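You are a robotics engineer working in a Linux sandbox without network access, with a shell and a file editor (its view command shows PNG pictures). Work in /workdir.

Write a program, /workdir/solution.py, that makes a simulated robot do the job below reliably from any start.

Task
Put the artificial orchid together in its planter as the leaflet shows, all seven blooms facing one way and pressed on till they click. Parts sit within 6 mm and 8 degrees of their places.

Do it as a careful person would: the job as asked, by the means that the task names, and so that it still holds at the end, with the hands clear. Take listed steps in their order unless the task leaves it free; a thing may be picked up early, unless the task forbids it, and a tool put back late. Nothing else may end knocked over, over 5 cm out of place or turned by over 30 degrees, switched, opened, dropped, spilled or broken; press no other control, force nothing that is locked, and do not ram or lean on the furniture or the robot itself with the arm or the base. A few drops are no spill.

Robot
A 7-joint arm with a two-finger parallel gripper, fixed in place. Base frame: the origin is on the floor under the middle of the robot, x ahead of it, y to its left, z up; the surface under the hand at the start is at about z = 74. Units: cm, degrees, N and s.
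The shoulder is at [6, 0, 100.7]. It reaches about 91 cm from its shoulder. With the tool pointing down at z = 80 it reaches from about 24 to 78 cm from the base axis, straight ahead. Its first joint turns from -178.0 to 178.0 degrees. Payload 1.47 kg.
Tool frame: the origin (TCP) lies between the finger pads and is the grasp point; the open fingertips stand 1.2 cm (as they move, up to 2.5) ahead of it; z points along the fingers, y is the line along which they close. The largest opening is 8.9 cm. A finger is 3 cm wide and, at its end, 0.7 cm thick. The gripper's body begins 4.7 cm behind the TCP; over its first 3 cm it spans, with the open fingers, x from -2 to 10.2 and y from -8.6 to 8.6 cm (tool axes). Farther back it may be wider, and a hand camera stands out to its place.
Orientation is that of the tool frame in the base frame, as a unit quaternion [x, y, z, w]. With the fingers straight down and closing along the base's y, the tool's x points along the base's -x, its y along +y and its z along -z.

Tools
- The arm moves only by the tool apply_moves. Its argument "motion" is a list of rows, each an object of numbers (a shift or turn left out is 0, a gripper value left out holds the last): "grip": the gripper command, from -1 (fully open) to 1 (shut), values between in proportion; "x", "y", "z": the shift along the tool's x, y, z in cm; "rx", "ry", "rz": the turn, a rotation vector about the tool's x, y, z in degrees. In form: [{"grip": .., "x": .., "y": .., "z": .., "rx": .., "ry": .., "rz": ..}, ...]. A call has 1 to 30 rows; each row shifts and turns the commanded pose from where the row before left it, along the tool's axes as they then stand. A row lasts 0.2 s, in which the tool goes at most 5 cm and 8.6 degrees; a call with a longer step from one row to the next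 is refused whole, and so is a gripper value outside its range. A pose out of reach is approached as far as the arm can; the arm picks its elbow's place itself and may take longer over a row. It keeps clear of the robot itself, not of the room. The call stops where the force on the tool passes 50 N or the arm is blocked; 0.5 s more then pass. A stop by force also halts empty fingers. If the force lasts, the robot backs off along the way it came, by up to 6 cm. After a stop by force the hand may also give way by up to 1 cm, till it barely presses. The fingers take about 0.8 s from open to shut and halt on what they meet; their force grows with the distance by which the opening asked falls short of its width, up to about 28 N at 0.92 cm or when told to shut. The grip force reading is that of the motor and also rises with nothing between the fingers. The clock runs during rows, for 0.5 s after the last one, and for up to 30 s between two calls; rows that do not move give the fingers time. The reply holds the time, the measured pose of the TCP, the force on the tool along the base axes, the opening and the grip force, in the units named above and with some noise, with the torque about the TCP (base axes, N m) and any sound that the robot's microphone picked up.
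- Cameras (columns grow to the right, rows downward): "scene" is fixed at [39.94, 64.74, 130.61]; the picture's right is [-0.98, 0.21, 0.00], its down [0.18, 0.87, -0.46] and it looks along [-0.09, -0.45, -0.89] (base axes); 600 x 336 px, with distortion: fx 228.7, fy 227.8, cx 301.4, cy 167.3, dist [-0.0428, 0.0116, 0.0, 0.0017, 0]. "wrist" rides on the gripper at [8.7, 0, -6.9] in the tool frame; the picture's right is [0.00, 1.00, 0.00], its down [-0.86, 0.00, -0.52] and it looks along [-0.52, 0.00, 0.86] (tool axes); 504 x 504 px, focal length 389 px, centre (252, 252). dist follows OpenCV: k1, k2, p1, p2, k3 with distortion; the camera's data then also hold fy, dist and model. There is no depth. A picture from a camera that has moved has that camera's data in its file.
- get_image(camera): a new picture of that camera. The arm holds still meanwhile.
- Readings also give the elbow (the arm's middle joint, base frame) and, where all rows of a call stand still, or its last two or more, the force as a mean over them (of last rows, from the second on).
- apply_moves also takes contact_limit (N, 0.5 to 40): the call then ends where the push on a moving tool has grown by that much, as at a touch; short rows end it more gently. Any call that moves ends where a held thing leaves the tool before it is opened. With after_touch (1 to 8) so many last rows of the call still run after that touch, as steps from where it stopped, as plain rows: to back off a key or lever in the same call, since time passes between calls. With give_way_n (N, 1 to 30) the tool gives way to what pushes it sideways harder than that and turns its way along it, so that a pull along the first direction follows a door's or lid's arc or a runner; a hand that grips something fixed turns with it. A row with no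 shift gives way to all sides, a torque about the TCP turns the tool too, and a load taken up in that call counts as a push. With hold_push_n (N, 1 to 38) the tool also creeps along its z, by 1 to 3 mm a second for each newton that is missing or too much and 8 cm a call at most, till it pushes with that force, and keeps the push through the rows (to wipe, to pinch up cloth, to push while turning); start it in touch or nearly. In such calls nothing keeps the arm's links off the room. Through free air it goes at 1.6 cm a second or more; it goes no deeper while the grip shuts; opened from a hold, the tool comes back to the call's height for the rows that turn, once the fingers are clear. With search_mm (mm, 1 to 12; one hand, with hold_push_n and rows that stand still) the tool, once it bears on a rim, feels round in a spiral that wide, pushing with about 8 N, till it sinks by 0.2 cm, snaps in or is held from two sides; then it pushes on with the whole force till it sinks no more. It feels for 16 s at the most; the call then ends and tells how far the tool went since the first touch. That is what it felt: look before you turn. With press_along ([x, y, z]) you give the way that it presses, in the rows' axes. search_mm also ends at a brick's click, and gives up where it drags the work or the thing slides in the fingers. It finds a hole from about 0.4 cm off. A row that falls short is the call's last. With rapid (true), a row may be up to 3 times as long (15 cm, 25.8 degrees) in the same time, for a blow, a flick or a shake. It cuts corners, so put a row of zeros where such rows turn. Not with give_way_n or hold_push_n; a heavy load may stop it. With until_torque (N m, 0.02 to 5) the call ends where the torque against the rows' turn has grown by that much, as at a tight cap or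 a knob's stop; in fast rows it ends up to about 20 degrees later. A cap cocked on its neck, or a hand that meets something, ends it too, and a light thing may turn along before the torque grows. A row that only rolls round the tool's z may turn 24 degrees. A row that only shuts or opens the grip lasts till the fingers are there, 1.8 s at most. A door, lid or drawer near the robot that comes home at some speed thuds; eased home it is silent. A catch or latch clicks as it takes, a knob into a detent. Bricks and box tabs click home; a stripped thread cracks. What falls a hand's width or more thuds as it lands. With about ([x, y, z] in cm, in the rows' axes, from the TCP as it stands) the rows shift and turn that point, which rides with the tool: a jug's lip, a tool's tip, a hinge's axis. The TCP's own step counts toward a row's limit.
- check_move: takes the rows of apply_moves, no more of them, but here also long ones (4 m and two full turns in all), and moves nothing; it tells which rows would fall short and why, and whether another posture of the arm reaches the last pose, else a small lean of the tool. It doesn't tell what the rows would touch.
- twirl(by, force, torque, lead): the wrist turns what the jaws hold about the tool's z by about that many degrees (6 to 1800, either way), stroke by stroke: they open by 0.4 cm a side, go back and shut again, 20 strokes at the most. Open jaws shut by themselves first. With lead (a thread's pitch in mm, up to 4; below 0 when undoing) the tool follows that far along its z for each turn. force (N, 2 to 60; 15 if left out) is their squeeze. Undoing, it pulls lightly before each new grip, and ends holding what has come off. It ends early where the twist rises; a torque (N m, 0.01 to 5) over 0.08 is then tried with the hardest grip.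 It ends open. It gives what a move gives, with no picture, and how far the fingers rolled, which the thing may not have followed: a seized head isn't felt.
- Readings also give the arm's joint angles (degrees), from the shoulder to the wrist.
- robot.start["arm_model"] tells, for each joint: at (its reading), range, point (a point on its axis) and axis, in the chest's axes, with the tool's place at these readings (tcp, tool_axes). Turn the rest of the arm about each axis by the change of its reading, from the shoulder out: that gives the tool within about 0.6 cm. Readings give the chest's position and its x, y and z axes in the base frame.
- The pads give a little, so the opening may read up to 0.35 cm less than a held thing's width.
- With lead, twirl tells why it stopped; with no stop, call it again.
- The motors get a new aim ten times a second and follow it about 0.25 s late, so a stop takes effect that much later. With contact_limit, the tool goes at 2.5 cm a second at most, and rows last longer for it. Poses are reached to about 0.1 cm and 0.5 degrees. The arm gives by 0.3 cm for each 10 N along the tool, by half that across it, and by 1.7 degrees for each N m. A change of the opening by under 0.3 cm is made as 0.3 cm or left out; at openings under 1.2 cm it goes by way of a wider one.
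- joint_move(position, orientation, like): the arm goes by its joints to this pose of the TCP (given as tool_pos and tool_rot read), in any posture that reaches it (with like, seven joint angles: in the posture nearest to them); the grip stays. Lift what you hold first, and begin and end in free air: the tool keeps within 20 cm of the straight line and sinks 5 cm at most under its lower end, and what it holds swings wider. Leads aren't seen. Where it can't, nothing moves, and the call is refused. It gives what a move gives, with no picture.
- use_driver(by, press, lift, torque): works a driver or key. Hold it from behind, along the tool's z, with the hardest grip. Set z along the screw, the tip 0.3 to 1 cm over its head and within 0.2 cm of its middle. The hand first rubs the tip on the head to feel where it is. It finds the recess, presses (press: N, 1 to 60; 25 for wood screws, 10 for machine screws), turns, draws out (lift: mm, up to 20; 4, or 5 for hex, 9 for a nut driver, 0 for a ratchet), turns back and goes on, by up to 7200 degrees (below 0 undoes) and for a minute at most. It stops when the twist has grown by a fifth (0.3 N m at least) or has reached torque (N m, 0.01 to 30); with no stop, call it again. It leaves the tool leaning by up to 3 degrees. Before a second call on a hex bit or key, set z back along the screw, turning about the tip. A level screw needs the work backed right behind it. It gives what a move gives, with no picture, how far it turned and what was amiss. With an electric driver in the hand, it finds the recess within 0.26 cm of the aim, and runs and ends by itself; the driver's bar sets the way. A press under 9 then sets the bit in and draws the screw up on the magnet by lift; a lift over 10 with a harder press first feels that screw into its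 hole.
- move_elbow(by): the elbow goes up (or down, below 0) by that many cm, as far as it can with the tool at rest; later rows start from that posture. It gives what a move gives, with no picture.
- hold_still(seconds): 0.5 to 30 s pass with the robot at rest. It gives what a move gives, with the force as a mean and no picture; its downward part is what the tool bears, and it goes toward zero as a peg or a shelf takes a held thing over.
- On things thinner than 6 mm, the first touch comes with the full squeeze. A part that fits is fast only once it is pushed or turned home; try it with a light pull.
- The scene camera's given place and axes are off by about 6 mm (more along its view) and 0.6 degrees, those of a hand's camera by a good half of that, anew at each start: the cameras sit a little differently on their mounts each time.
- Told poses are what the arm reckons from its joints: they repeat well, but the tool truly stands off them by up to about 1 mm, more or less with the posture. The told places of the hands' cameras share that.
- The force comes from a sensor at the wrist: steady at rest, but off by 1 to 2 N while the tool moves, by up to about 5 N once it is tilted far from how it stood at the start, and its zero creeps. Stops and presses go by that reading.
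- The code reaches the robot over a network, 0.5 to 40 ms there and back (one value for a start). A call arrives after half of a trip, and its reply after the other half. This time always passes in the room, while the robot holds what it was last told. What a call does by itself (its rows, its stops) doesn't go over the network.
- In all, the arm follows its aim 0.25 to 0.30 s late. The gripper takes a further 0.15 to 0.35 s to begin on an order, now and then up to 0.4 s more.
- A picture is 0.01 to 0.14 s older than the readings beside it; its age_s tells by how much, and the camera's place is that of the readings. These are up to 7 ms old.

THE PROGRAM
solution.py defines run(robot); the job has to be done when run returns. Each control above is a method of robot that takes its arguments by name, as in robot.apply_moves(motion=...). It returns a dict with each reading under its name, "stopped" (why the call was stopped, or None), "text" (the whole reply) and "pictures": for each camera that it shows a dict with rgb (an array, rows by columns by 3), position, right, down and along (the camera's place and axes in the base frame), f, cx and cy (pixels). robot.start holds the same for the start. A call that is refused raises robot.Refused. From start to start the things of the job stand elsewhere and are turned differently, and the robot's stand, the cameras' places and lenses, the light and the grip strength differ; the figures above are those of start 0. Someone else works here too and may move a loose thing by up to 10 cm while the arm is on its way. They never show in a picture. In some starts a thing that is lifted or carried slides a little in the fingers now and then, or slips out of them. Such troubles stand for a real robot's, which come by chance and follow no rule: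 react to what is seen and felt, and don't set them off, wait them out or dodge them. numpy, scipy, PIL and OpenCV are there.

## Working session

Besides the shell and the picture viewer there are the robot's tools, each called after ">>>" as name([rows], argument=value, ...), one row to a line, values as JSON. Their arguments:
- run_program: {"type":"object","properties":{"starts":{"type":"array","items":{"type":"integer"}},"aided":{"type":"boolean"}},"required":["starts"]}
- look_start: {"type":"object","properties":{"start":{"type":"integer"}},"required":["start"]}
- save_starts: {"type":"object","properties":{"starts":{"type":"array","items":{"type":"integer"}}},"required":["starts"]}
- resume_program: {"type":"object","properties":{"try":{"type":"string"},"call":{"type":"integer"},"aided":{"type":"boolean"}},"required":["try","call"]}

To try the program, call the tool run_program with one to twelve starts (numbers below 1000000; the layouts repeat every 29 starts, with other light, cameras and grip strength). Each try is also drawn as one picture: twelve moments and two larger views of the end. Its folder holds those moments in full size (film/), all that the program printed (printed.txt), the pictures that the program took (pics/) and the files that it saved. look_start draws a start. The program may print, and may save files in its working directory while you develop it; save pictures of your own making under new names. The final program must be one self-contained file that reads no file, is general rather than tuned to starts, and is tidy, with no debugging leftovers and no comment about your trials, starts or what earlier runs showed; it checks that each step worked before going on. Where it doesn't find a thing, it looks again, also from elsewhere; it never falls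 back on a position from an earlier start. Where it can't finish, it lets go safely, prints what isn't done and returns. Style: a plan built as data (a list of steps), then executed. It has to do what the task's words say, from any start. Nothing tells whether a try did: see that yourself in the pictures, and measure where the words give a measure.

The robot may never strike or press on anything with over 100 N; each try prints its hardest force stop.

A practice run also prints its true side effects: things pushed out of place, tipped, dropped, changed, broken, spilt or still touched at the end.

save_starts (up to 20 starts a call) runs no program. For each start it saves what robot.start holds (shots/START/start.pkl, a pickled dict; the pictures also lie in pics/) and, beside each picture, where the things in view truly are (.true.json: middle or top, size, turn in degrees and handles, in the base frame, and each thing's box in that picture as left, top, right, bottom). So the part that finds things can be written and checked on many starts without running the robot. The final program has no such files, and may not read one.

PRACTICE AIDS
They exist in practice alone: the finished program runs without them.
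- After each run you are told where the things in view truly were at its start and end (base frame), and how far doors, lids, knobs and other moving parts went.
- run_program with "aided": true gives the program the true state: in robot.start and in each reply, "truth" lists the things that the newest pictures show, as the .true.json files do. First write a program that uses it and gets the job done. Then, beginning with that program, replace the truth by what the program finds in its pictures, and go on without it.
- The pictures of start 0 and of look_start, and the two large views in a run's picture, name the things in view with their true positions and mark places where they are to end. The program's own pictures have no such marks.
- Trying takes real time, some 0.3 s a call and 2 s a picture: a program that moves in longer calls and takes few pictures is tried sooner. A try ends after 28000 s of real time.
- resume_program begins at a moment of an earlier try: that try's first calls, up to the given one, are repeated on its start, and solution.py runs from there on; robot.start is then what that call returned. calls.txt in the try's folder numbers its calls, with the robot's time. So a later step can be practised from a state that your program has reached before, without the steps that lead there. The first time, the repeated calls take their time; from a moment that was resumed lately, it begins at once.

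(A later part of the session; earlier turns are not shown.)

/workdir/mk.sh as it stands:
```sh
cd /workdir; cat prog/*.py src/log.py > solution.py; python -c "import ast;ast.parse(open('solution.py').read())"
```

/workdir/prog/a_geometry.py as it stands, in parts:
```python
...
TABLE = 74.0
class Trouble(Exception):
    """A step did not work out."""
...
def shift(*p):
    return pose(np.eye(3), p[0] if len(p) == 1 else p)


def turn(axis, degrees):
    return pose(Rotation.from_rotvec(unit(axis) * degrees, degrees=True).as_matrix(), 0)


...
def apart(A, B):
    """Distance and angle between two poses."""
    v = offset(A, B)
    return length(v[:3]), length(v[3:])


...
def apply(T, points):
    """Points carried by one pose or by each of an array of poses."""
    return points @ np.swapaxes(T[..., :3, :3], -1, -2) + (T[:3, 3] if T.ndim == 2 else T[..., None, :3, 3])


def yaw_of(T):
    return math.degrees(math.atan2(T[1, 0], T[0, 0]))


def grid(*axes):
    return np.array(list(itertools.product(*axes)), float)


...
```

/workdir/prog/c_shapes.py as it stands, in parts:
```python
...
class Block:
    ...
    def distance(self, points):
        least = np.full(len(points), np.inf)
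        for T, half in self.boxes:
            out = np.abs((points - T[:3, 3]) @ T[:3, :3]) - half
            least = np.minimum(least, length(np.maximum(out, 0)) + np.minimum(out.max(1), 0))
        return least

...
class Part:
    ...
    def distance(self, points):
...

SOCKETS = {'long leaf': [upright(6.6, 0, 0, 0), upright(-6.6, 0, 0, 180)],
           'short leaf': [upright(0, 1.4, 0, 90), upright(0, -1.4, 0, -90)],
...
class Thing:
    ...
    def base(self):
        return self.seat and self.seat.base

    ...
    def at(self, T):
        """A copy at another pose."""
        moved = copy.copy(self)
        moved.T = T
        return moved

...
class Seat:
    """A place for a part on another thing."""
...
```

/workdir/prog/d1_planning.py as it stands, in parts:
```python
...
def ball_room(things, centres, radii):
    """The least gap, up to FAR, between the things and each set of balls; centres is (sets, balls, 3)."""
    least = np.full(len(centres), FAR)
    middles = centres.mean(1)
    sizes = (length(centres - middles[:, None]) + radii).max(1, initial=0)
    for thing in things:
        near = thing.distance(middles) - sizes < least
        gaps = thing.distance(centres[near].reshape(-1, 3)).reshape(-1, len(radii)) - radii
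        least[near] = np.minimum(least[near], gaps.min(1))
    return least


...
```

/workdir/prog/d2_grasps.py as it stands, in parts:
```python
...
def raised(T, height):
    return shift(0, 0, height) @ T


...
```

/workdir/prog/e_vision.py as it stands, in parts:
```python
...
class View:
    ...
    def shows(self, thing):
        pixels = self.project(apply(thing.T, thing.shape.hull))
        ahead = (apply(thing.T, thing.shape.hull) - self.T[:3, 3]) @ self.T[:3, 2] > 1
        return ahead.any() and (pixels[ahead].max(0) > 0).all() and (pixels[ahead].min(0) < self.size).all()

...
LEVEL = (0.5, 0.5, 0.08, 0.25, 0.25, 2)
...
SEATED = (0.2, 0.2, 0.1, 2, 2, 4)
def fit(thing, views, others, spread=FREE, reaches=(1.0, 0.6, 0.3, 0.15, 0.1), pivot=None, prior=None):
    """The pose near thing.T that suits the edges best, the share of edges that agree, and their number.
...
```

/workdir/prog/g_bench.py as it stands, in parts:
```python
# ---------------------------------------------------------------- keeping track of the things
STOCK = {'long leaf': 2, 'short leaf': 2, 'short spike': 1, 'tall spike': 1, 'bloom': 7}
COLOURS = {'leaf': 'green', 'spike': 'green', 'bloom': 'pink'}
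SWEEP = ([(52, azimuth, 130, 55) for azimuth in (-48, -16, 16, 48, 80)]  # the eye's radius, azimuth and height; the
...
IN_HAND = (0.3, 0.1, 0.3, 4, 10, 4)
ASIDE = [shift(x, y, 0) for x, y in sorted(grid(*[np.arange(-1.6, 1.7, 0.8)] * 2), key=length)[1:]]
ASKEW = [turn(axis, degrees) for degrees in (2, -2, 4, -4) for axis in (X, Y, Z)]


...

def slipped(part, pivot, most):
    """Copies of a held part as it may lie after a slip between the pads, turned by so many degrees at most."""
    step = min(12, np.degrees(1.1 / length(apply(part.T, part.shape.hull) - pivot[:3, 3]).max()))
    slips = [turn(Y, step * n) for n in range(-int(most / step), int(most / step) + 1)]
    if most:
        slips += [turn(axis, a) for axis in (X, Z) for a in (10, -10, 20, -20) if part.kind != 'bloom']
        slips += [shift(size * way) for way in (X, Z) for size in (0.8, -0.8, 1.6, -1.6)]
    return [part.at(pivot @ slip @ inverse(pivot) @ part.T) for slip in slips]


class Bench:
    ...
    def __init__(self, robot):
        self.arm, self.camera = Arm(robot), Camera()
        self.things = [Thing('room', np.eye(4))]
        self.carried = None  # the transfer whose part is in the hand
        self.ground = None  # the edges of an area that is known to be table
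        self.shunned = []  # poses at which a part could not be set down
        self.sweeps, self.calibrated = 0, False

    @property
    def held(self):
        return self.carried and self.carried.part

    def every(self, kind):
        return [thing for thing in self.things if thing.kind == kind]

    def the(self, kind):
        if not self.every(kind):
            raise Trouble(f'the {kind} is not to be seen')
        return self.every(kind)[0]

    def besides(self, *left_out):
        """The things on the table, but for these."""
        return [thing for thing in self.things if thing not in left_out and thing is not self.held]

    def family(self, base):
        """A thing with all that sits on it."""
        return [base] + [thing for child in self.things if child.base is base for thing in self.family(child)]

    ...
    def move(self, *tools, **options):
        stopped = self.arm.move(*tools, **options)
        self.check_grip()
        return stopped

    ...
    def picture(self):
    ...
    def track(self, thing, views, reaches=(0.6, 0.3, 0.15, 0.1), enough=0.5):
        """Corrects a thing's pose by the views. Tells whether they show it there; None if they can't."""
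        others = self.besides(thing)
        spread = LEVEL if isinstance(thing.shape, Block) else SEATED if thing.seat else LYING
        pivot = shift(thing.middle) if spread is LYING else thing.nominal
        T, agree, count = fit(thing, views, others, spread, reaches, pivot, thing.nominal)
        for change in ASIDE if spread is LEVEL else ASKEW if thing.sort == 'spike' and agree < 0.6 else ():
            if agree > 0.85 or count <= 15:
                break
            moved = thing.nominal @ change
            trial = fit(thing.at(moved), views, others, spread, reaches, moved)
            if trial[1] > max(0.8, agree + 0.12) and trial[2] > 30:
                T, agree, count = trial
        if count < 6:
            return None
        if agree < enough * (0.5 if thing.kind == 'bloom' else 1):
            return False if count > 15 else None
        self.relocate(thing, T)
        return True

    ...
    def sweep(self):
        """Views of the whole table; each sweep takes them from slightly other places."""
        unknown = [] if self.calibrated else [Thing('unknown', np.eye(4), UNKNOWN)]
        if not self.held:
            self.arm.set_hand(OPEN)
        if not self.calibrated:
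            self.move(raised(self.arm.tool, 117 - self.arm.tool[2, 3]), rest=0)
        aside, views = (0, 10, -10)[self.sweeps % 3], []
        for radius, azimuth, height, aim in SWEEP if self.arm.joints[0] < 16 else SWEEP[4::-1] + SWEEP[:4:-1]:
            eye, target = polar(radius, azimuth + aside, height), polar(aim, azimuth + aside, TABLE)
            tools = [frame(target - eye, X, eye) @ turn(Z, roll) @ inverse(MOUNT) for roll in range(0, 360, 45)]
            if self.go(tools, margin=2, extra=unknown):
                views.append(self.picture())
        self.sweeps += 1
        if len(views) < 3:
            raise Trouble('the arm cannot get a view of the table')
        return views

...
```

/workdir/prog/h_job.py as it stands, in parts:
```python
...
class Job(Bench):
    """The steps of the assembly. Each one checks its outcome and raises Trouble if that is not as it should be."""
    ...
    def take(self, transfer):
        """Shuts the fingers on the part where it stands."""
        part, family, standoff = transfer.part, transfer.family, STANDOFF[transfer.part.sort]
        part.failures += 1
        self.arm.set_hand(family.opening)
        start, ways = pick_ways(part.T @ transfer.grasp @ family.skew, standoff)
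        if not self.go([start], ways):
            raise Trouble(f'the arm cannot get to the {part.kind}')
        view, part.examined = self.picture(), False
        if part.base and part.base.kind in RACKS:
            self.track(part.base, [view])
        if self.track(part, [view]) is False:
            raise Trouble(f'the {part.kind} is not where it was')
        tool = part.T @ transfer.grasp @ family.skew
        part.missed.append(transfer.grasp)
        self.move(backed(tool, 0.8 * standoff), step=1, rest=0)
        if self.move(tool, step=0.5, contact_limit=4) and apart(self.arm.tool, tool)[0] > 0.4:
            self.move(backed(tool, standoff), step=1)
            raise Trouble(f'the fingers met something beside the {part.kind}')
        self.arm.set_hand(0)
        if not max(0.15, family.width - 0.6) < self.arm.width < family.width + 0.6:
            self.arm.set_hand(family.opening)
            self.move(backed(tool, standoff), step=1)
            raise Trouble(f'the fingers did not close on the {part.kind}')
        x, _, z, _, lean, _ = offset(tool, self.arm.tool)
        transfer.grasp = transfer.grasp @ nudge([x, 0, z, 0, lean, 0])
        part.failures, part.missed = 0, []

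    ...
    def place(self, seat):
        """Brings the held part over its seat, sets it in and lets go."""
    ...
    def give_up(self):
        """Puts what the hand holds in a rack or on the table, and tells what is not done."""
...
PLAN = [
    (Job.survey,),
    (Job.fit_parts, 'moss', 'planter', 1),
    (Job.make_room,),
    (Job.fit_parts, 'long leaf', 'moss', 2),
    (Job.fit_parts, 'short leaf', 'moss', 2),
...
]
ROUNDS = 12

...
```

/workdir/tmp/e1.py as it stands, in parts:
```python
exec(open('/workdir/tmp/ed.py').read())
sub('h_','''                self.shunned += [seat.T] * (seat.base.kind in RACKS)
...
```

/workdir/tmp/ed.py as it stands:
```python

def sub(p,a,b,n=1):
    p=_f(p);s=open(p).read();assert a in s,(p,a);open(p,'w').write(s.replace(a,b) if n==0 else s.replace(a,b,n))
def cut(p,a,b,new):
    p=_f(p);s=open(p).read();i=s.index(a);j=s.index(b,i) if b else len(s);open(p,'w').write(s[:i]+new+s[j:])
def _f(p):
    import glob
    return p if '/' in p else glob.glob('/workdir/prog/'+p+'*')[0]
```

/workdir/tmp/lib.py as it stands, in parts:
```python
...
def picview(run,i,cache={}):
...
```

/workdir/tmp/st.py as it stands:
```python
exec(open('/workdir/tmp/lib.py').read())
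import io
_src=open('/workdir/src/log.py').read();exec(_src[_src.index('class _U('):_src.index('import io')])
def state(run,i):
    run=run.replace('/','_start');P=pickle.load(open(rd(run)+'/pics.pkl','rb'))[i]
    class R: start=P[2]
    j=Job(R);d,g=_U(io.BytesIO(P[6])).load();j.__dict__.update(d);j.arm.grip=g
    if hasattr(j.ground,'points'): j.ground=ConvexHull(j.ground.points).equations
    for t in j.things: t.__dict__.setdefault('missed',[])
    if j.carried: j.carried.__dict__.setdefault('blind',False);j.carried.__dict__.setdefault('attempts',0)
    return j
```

View /workdir/tmp/a.png

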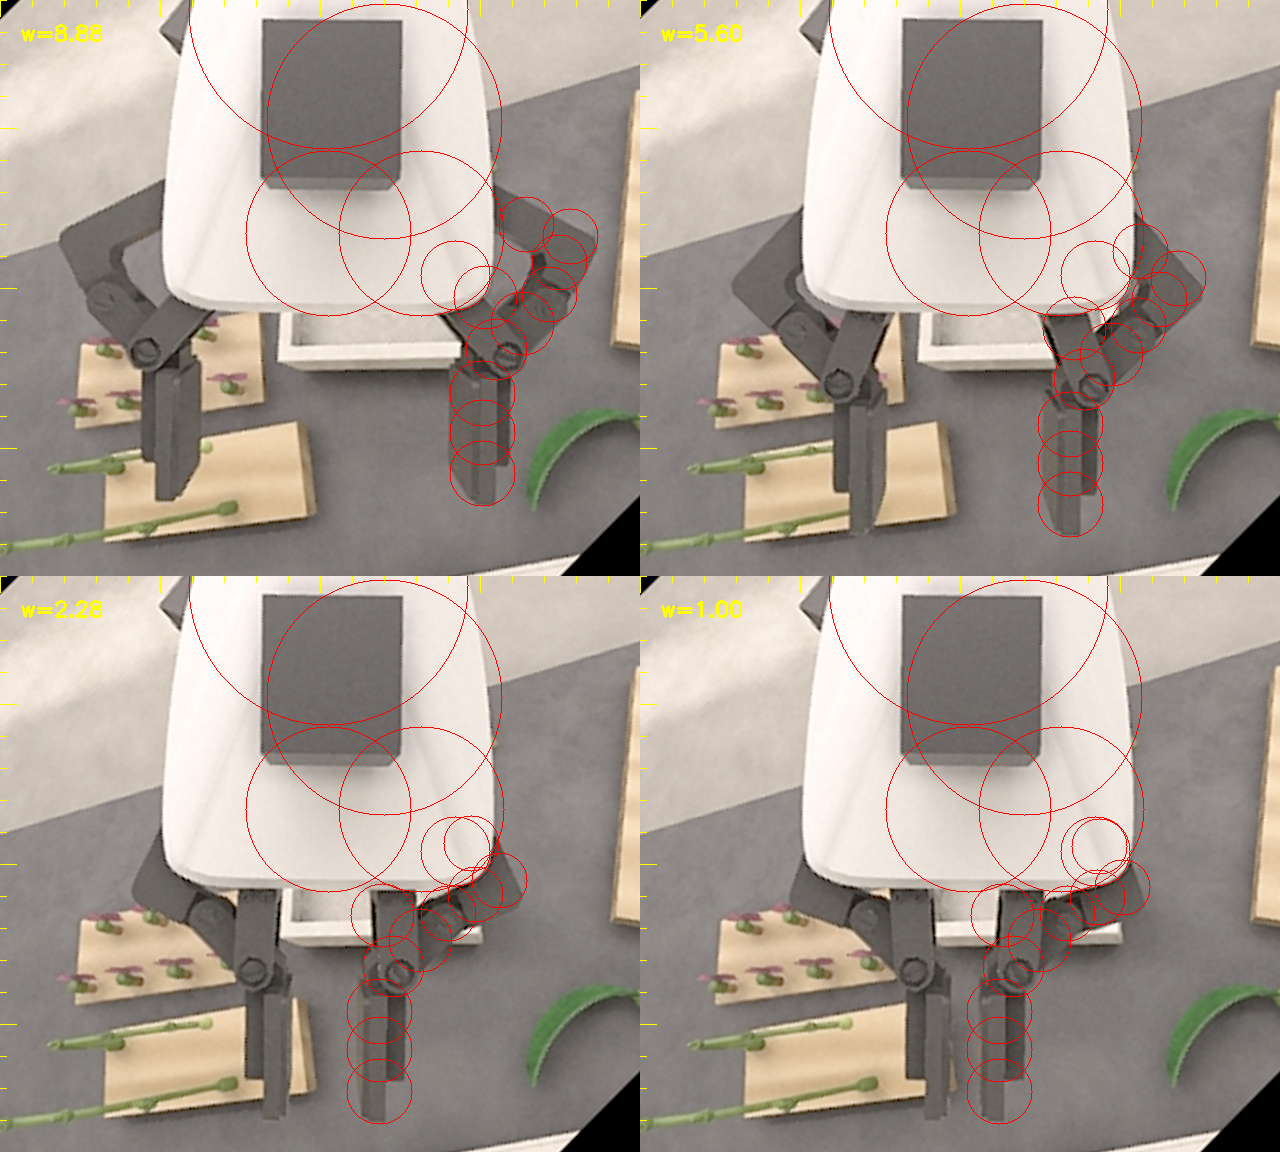

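```bash
cd /workdir && python - <<'E'
exec(open('tmp/ed.py').read())
sub('c','''    @property
    def sits_true(self):''','''    @property
    def berth(self):
        """The extra room to be given to a part that hangs over the table's edge."""
        return 1.5 if self.kind in STOCK and apply(self.T, self.shape.hull)[:, 2].min() < TABLE - 0.8 else 0

    @property
    def sits_true(self):''')
sub('g',"""STOCK = {'long leaf': 2, 'short leaf': 2, 'short spike': 1, 'tall spike': 1, 'bloom': 7}
""","")
sub('c',"SOCKETS = {","""STOCK = {'long leaf': 2, 'short leaf': 2, 'short spike': 1, 'tall spike': 1, 'bloom': 7}
SOCKETS = {""")
sub('d1',"""        near = thing.distance(middles) - sizes < least
        gaps = thing.distance(centres[near].reshape(-1, 3)).reshape(-1, len(radii)) - radii
""","""        berth = thing.berth
        near = thing.distance(middles) - sizes - berth < least
        gaps = thing.distance(centres[near].reshape(-1, 3)).reshape(-1, len(radii)) - radii - berth
""")
sub('g','''ASIDE = [shift(x, y, 0) for x, y in sorted(grid(*[np.arange(-1.6, 1.7, 0.8)] * 2), key=length)[1:]]
ASKEW = [turn(axis, degrees) for degrees in (2, -2, 4, -4) for axis in (X, Y, Z)]
''','')
sub('g','''def slipped(part''','''def upsets(thing):
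    """The ways in which a thing may have been shifted or turned further than its edges can be followed."""
    if isinstance(thing.shape, Block):
        return [shift(x, y, 0) for x, y in sorted(grid(*[np.arange(-1.6, 1.7, 0.8)] * 2), key=length)[1:]]
    if thing.sort == 'spike':
        return [turn(axis, degrees) for degrees in (2, -2, 4, -4) for axis in (X, Y, Z)]
    if thing.base and thing.base.kind == 'bloom rack':
        return [turn(Z, degrees) for degrees in sorted(range(-168, 181, 12), key=abs)[1:]]
    return []


def slipped(part''')
cut('g',"        for change in ASIDE if","        if count < 6:",'''        best = np.eye(4)
        for change in upsets(thing) if count > 15 and agree < (0.85 if spread is LEVEL else 0.6) else ():
            moved = thing.nominal @ change
            trial = fit(thing.at(moved), views, others, spread, reaches, moved)
            if trial[1] > max(0.8, agree + 0.12) and trial[2] > 30:
                (T, agree, count), best = trial, change
            if agree > 0.85:
                break
        if thing.kind == 'bloom' and thing.seat:
            thing.seat = Seat(thing.base, thing.seat.local @ best)
''')
sub('g','''        if len(views) < 3:
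            raise''','''        if len(views) < 3:
            self.move(raised(self.arm.tool, 8), step=1, contact_limit=4)
            raise''')
sub('h','''        view, part.examined = self.picture(), False
''','''        view, planned, part.examined = self.picture(), part.T, False
''')
sub('h','''        if self.track(part, [view]) is False:
            raise Trouble(f'the {part.kind} is not where it was')
        tool =''','''        if self.track(part, [view]) is False or apart(planned, part.T)[1] > 15:
            raise Trouble(f'the {part.kind} is not where it was')
        tool =''')
cut('h',"ROUNDS = 12",None,'''PATIENCE = 6  # rounds of the plan in a row that may end with no further part fitted


def run(robot):
    """Goes through the plan, and after any trouble through it again; steps that are done do nothing."""
    job, most, idle = Job(robot), 0, 0
    while idle < PATIENCE:
        try:
            for step, *arguments in PLAN:
                step(job, *arguments)
        except (Trouble, robot.Refused) as trouble:
            print(f'Looking again: {trouble}.')
            fitted = sum(len(job.family(planter)) for planter in job.every('planter'))
            most, idle = max(most, fitted), 0 if fitted > most else idle + 1
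        else:
            print('The orchid is put together.')
            return
    job.give_up()
''')
E
cat > tmp/p3.py <<'E'
exec(open('/workdir/tmp/st.py').read())
for i in (129,157):
    j=state('046/87',i);v,th=picview('046_start87',i);v.camera=j.camera
    for b in j.every('bloom'):
        if b.base.kind=='bloom rack' and v.shows(b):
            t0=time.time();r=j.track(b,[v]);print(i,b.place.round(1),r,round(yaw_of(b.T)+90),round(yaw_of(b.seat.local)),fit(b,[v],j.besides(b),SEATED,(.1,))[1:],round(time.time()-t0,1))
E
python tmp/p3.py; (python tmp/g7.py $(seq 29 43) > tmp/g7a.txt &  python tmp/g7.py $(seq 44 57) > tmp/g7b.txt; wait); cat tmp/g7a.txt tmp/g7b.txt | sed 's/([0-9]*s)//g'
```

```text
129 [52.1 37.9 77.1] True -86 -126 (np.float64(0.9655172413793104), np.int64(87)) 0.2
129 [56.7 33.  77.1] True -28 -90 (np.float64(0.9782608695652174), np.int64(92)) 0.0
157 [52.1 37.9 77. ] True -81 -114 (np.float64(0.9504950495049505), np.int64(101)) 0.1
29 l faces0 235|l faces-36 371*|s faces0 127|s faces0 233*|s 124|c 59|c 27|c 28|s 206|c 56|c 130|c 51|c 81
30 l edges0 88|l edges0 123|s edges0 25|s faces0 190|s 227|c 72|c 29|c 28|s 255*|c 47|c 76|c 41|c 41
31 l faces0 170|l edges0 181|s faces0 125|s faces0 205*|s 115|c 81|c 37|c 42|s 213|c 54|c 121|c 81|c 113
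32 l edges0 58|l faces0 219*|s faces0 172|s faces-20 289*|s 179|c 60|c 41|c 42|s 229|c 74|c 124|c 131|c 197
33 l faces0 175|l edges0 303|s faces0 139|s faces0 420*|b 109|c 61|c 56|c 30|b 33|c 29|c 63|c 32|c 29
34 l edges0 18|l collar0 575 REST lean 40/75|s edges0 11|s collar0 417 REST lean 39/63|s 165|c 42|c 38|c 26|b 26|c 65|c 105|c 105|c 128
35 l edges0 19|l faces0 214|s faces0 226|s faces0 256|b 71|c 50|c 32|c 30|b 18|c 30|c 63|c 32|c 29
36 l edges0 23|l faces0 286*|s faces0 128|s collar0 461 REST lean 37/72|s 185|c 47|c 29|c 28|b 34|c 27|c 61|c 35|c 48
37 l faces0 187|l faces0 411 REST lean 8/7|s faces0 139|s faces0 207*|s 221|c 60|c 28|c 31|b 87|c 27|c 61|c 30|c 37
38 l faces0 142|l faces-20 251|s faces0 126|s faces0 200*|s 130|c 53|c 32|c 34|s 209|c 34|c 77|c 51|c 66
39 l faces0 109|l faces0 302*|s faces0 198|s faces-20 441*|s 179|c 60|c 29|c 30|b 135|c 27|c 63|c 37|c 46
40 l edges0 42|l faces0 368*|s faces0 122|s faces0 210*|s 224*|c 53|c 29|c 29|b 31|c 27|c 61|c 30|c 30
41 l faces0 132|l faces0 157|s edges0 13|s faces0 257|s 190|c 48|c 32|c 41|b 23|c 45|c 98|c 74|c 229
42 l edges0 16|l faces0 232*|s faces0 131|s collar0 362 REST lean 57/44|s 100|c 101|c 75|c 91|b 8|c 57|c 65|c 36|c 33
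43 l edges0 65|l faces20 341*|s faces0 136|s faces0 399 REST lean 24/23|s 127|c 64|c 46|c 40|s 197|c 65|c 101|c 119|c 138
44 l edges0 20|l faces0 132|s faces0 123|s faces0 439|s 109|c 64|c 25|c 24|b 12|c 24|c 55|c 26|c 34
45 l faces0 136|l faces0 226*|s faces0 125|s faces20 229|s 130|c 66|c 54|c 50|b 8|c 53|c 73|c 52|c 47
46 l faces0 116|l faces0 161|s faces0 142|s faces0 175*|s 124|c 57|c 41|c 41|b 14|c 23|c 56|c 25|c 23
47 l faces0 115|l faces0 272*|s faces0 150|s faces0 278|s 144|c 85|c 69|c 89|b 114|c 51|c 95|c 46|c 66
48 l edges0 16|l faces-20 293*|s edges0 16|s faces0 197|s 214|c 66|c 77|c 93|b 140|c 88|c 111|c 104|c 119
49 l edges0 68|l faces-20 325|s faces0 150|s faces0 166*|s 185|c 68|c 34|c 44|s 246|c 49|c 83|c 72|c 117
50 l faces0 138|l faces0 228*|s faces0 165|s faces0 245*|s 112|c 42|c 61|c 39|b 85|c 86|c 70|c 89|c 72
51 l faces0 133|l faces0 175|s faces0 137|s faces0 170*|s 171|c 492*BACK|c 25|c 72|b 46|c 31|c 75|c 68|p 167*BACK
52 l faces0 143|l faces0 253|s faces0 125|s faces0 141|s 158|c 74|c 38|c 38|b 42|c 59|c 69|c 40|c 155
53 l faces0 143|l faces0 191|s faces0 136|s faces0 177*|s 87|c 86|c 25|c 50|b 12|c 40|c 56|c 27|c 23
54 l edges0 17|l faces20 278|s faces0 126|s faces0 238|s 85|c 51|c 30|c 33|b 9|c 33|c 72|c 40|c 42
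55 l edges0 57|l faces0 117|s faces0 121|s faces20 239*|s 88|c 78|c 73|c 25|b 9|c 23|c 73|c 26|c 41
56 l faces0 109|l faces0 207|s faces0 170|s faces0 190*|s 245|c 62|c 35|c 51|s 228|c 48|c 87|c 74|c 103
57 l edges0 63|l faces36 442*|s edges0 21|s faces0 160|s 127|c 80|c 26|c 27|b 175|c 43|c 105|c 32|c 32
```

```bash
cd /workdir && sh mk.sh && cp -r prog tmp/bak/prog_048
```

```text
(no output)
```

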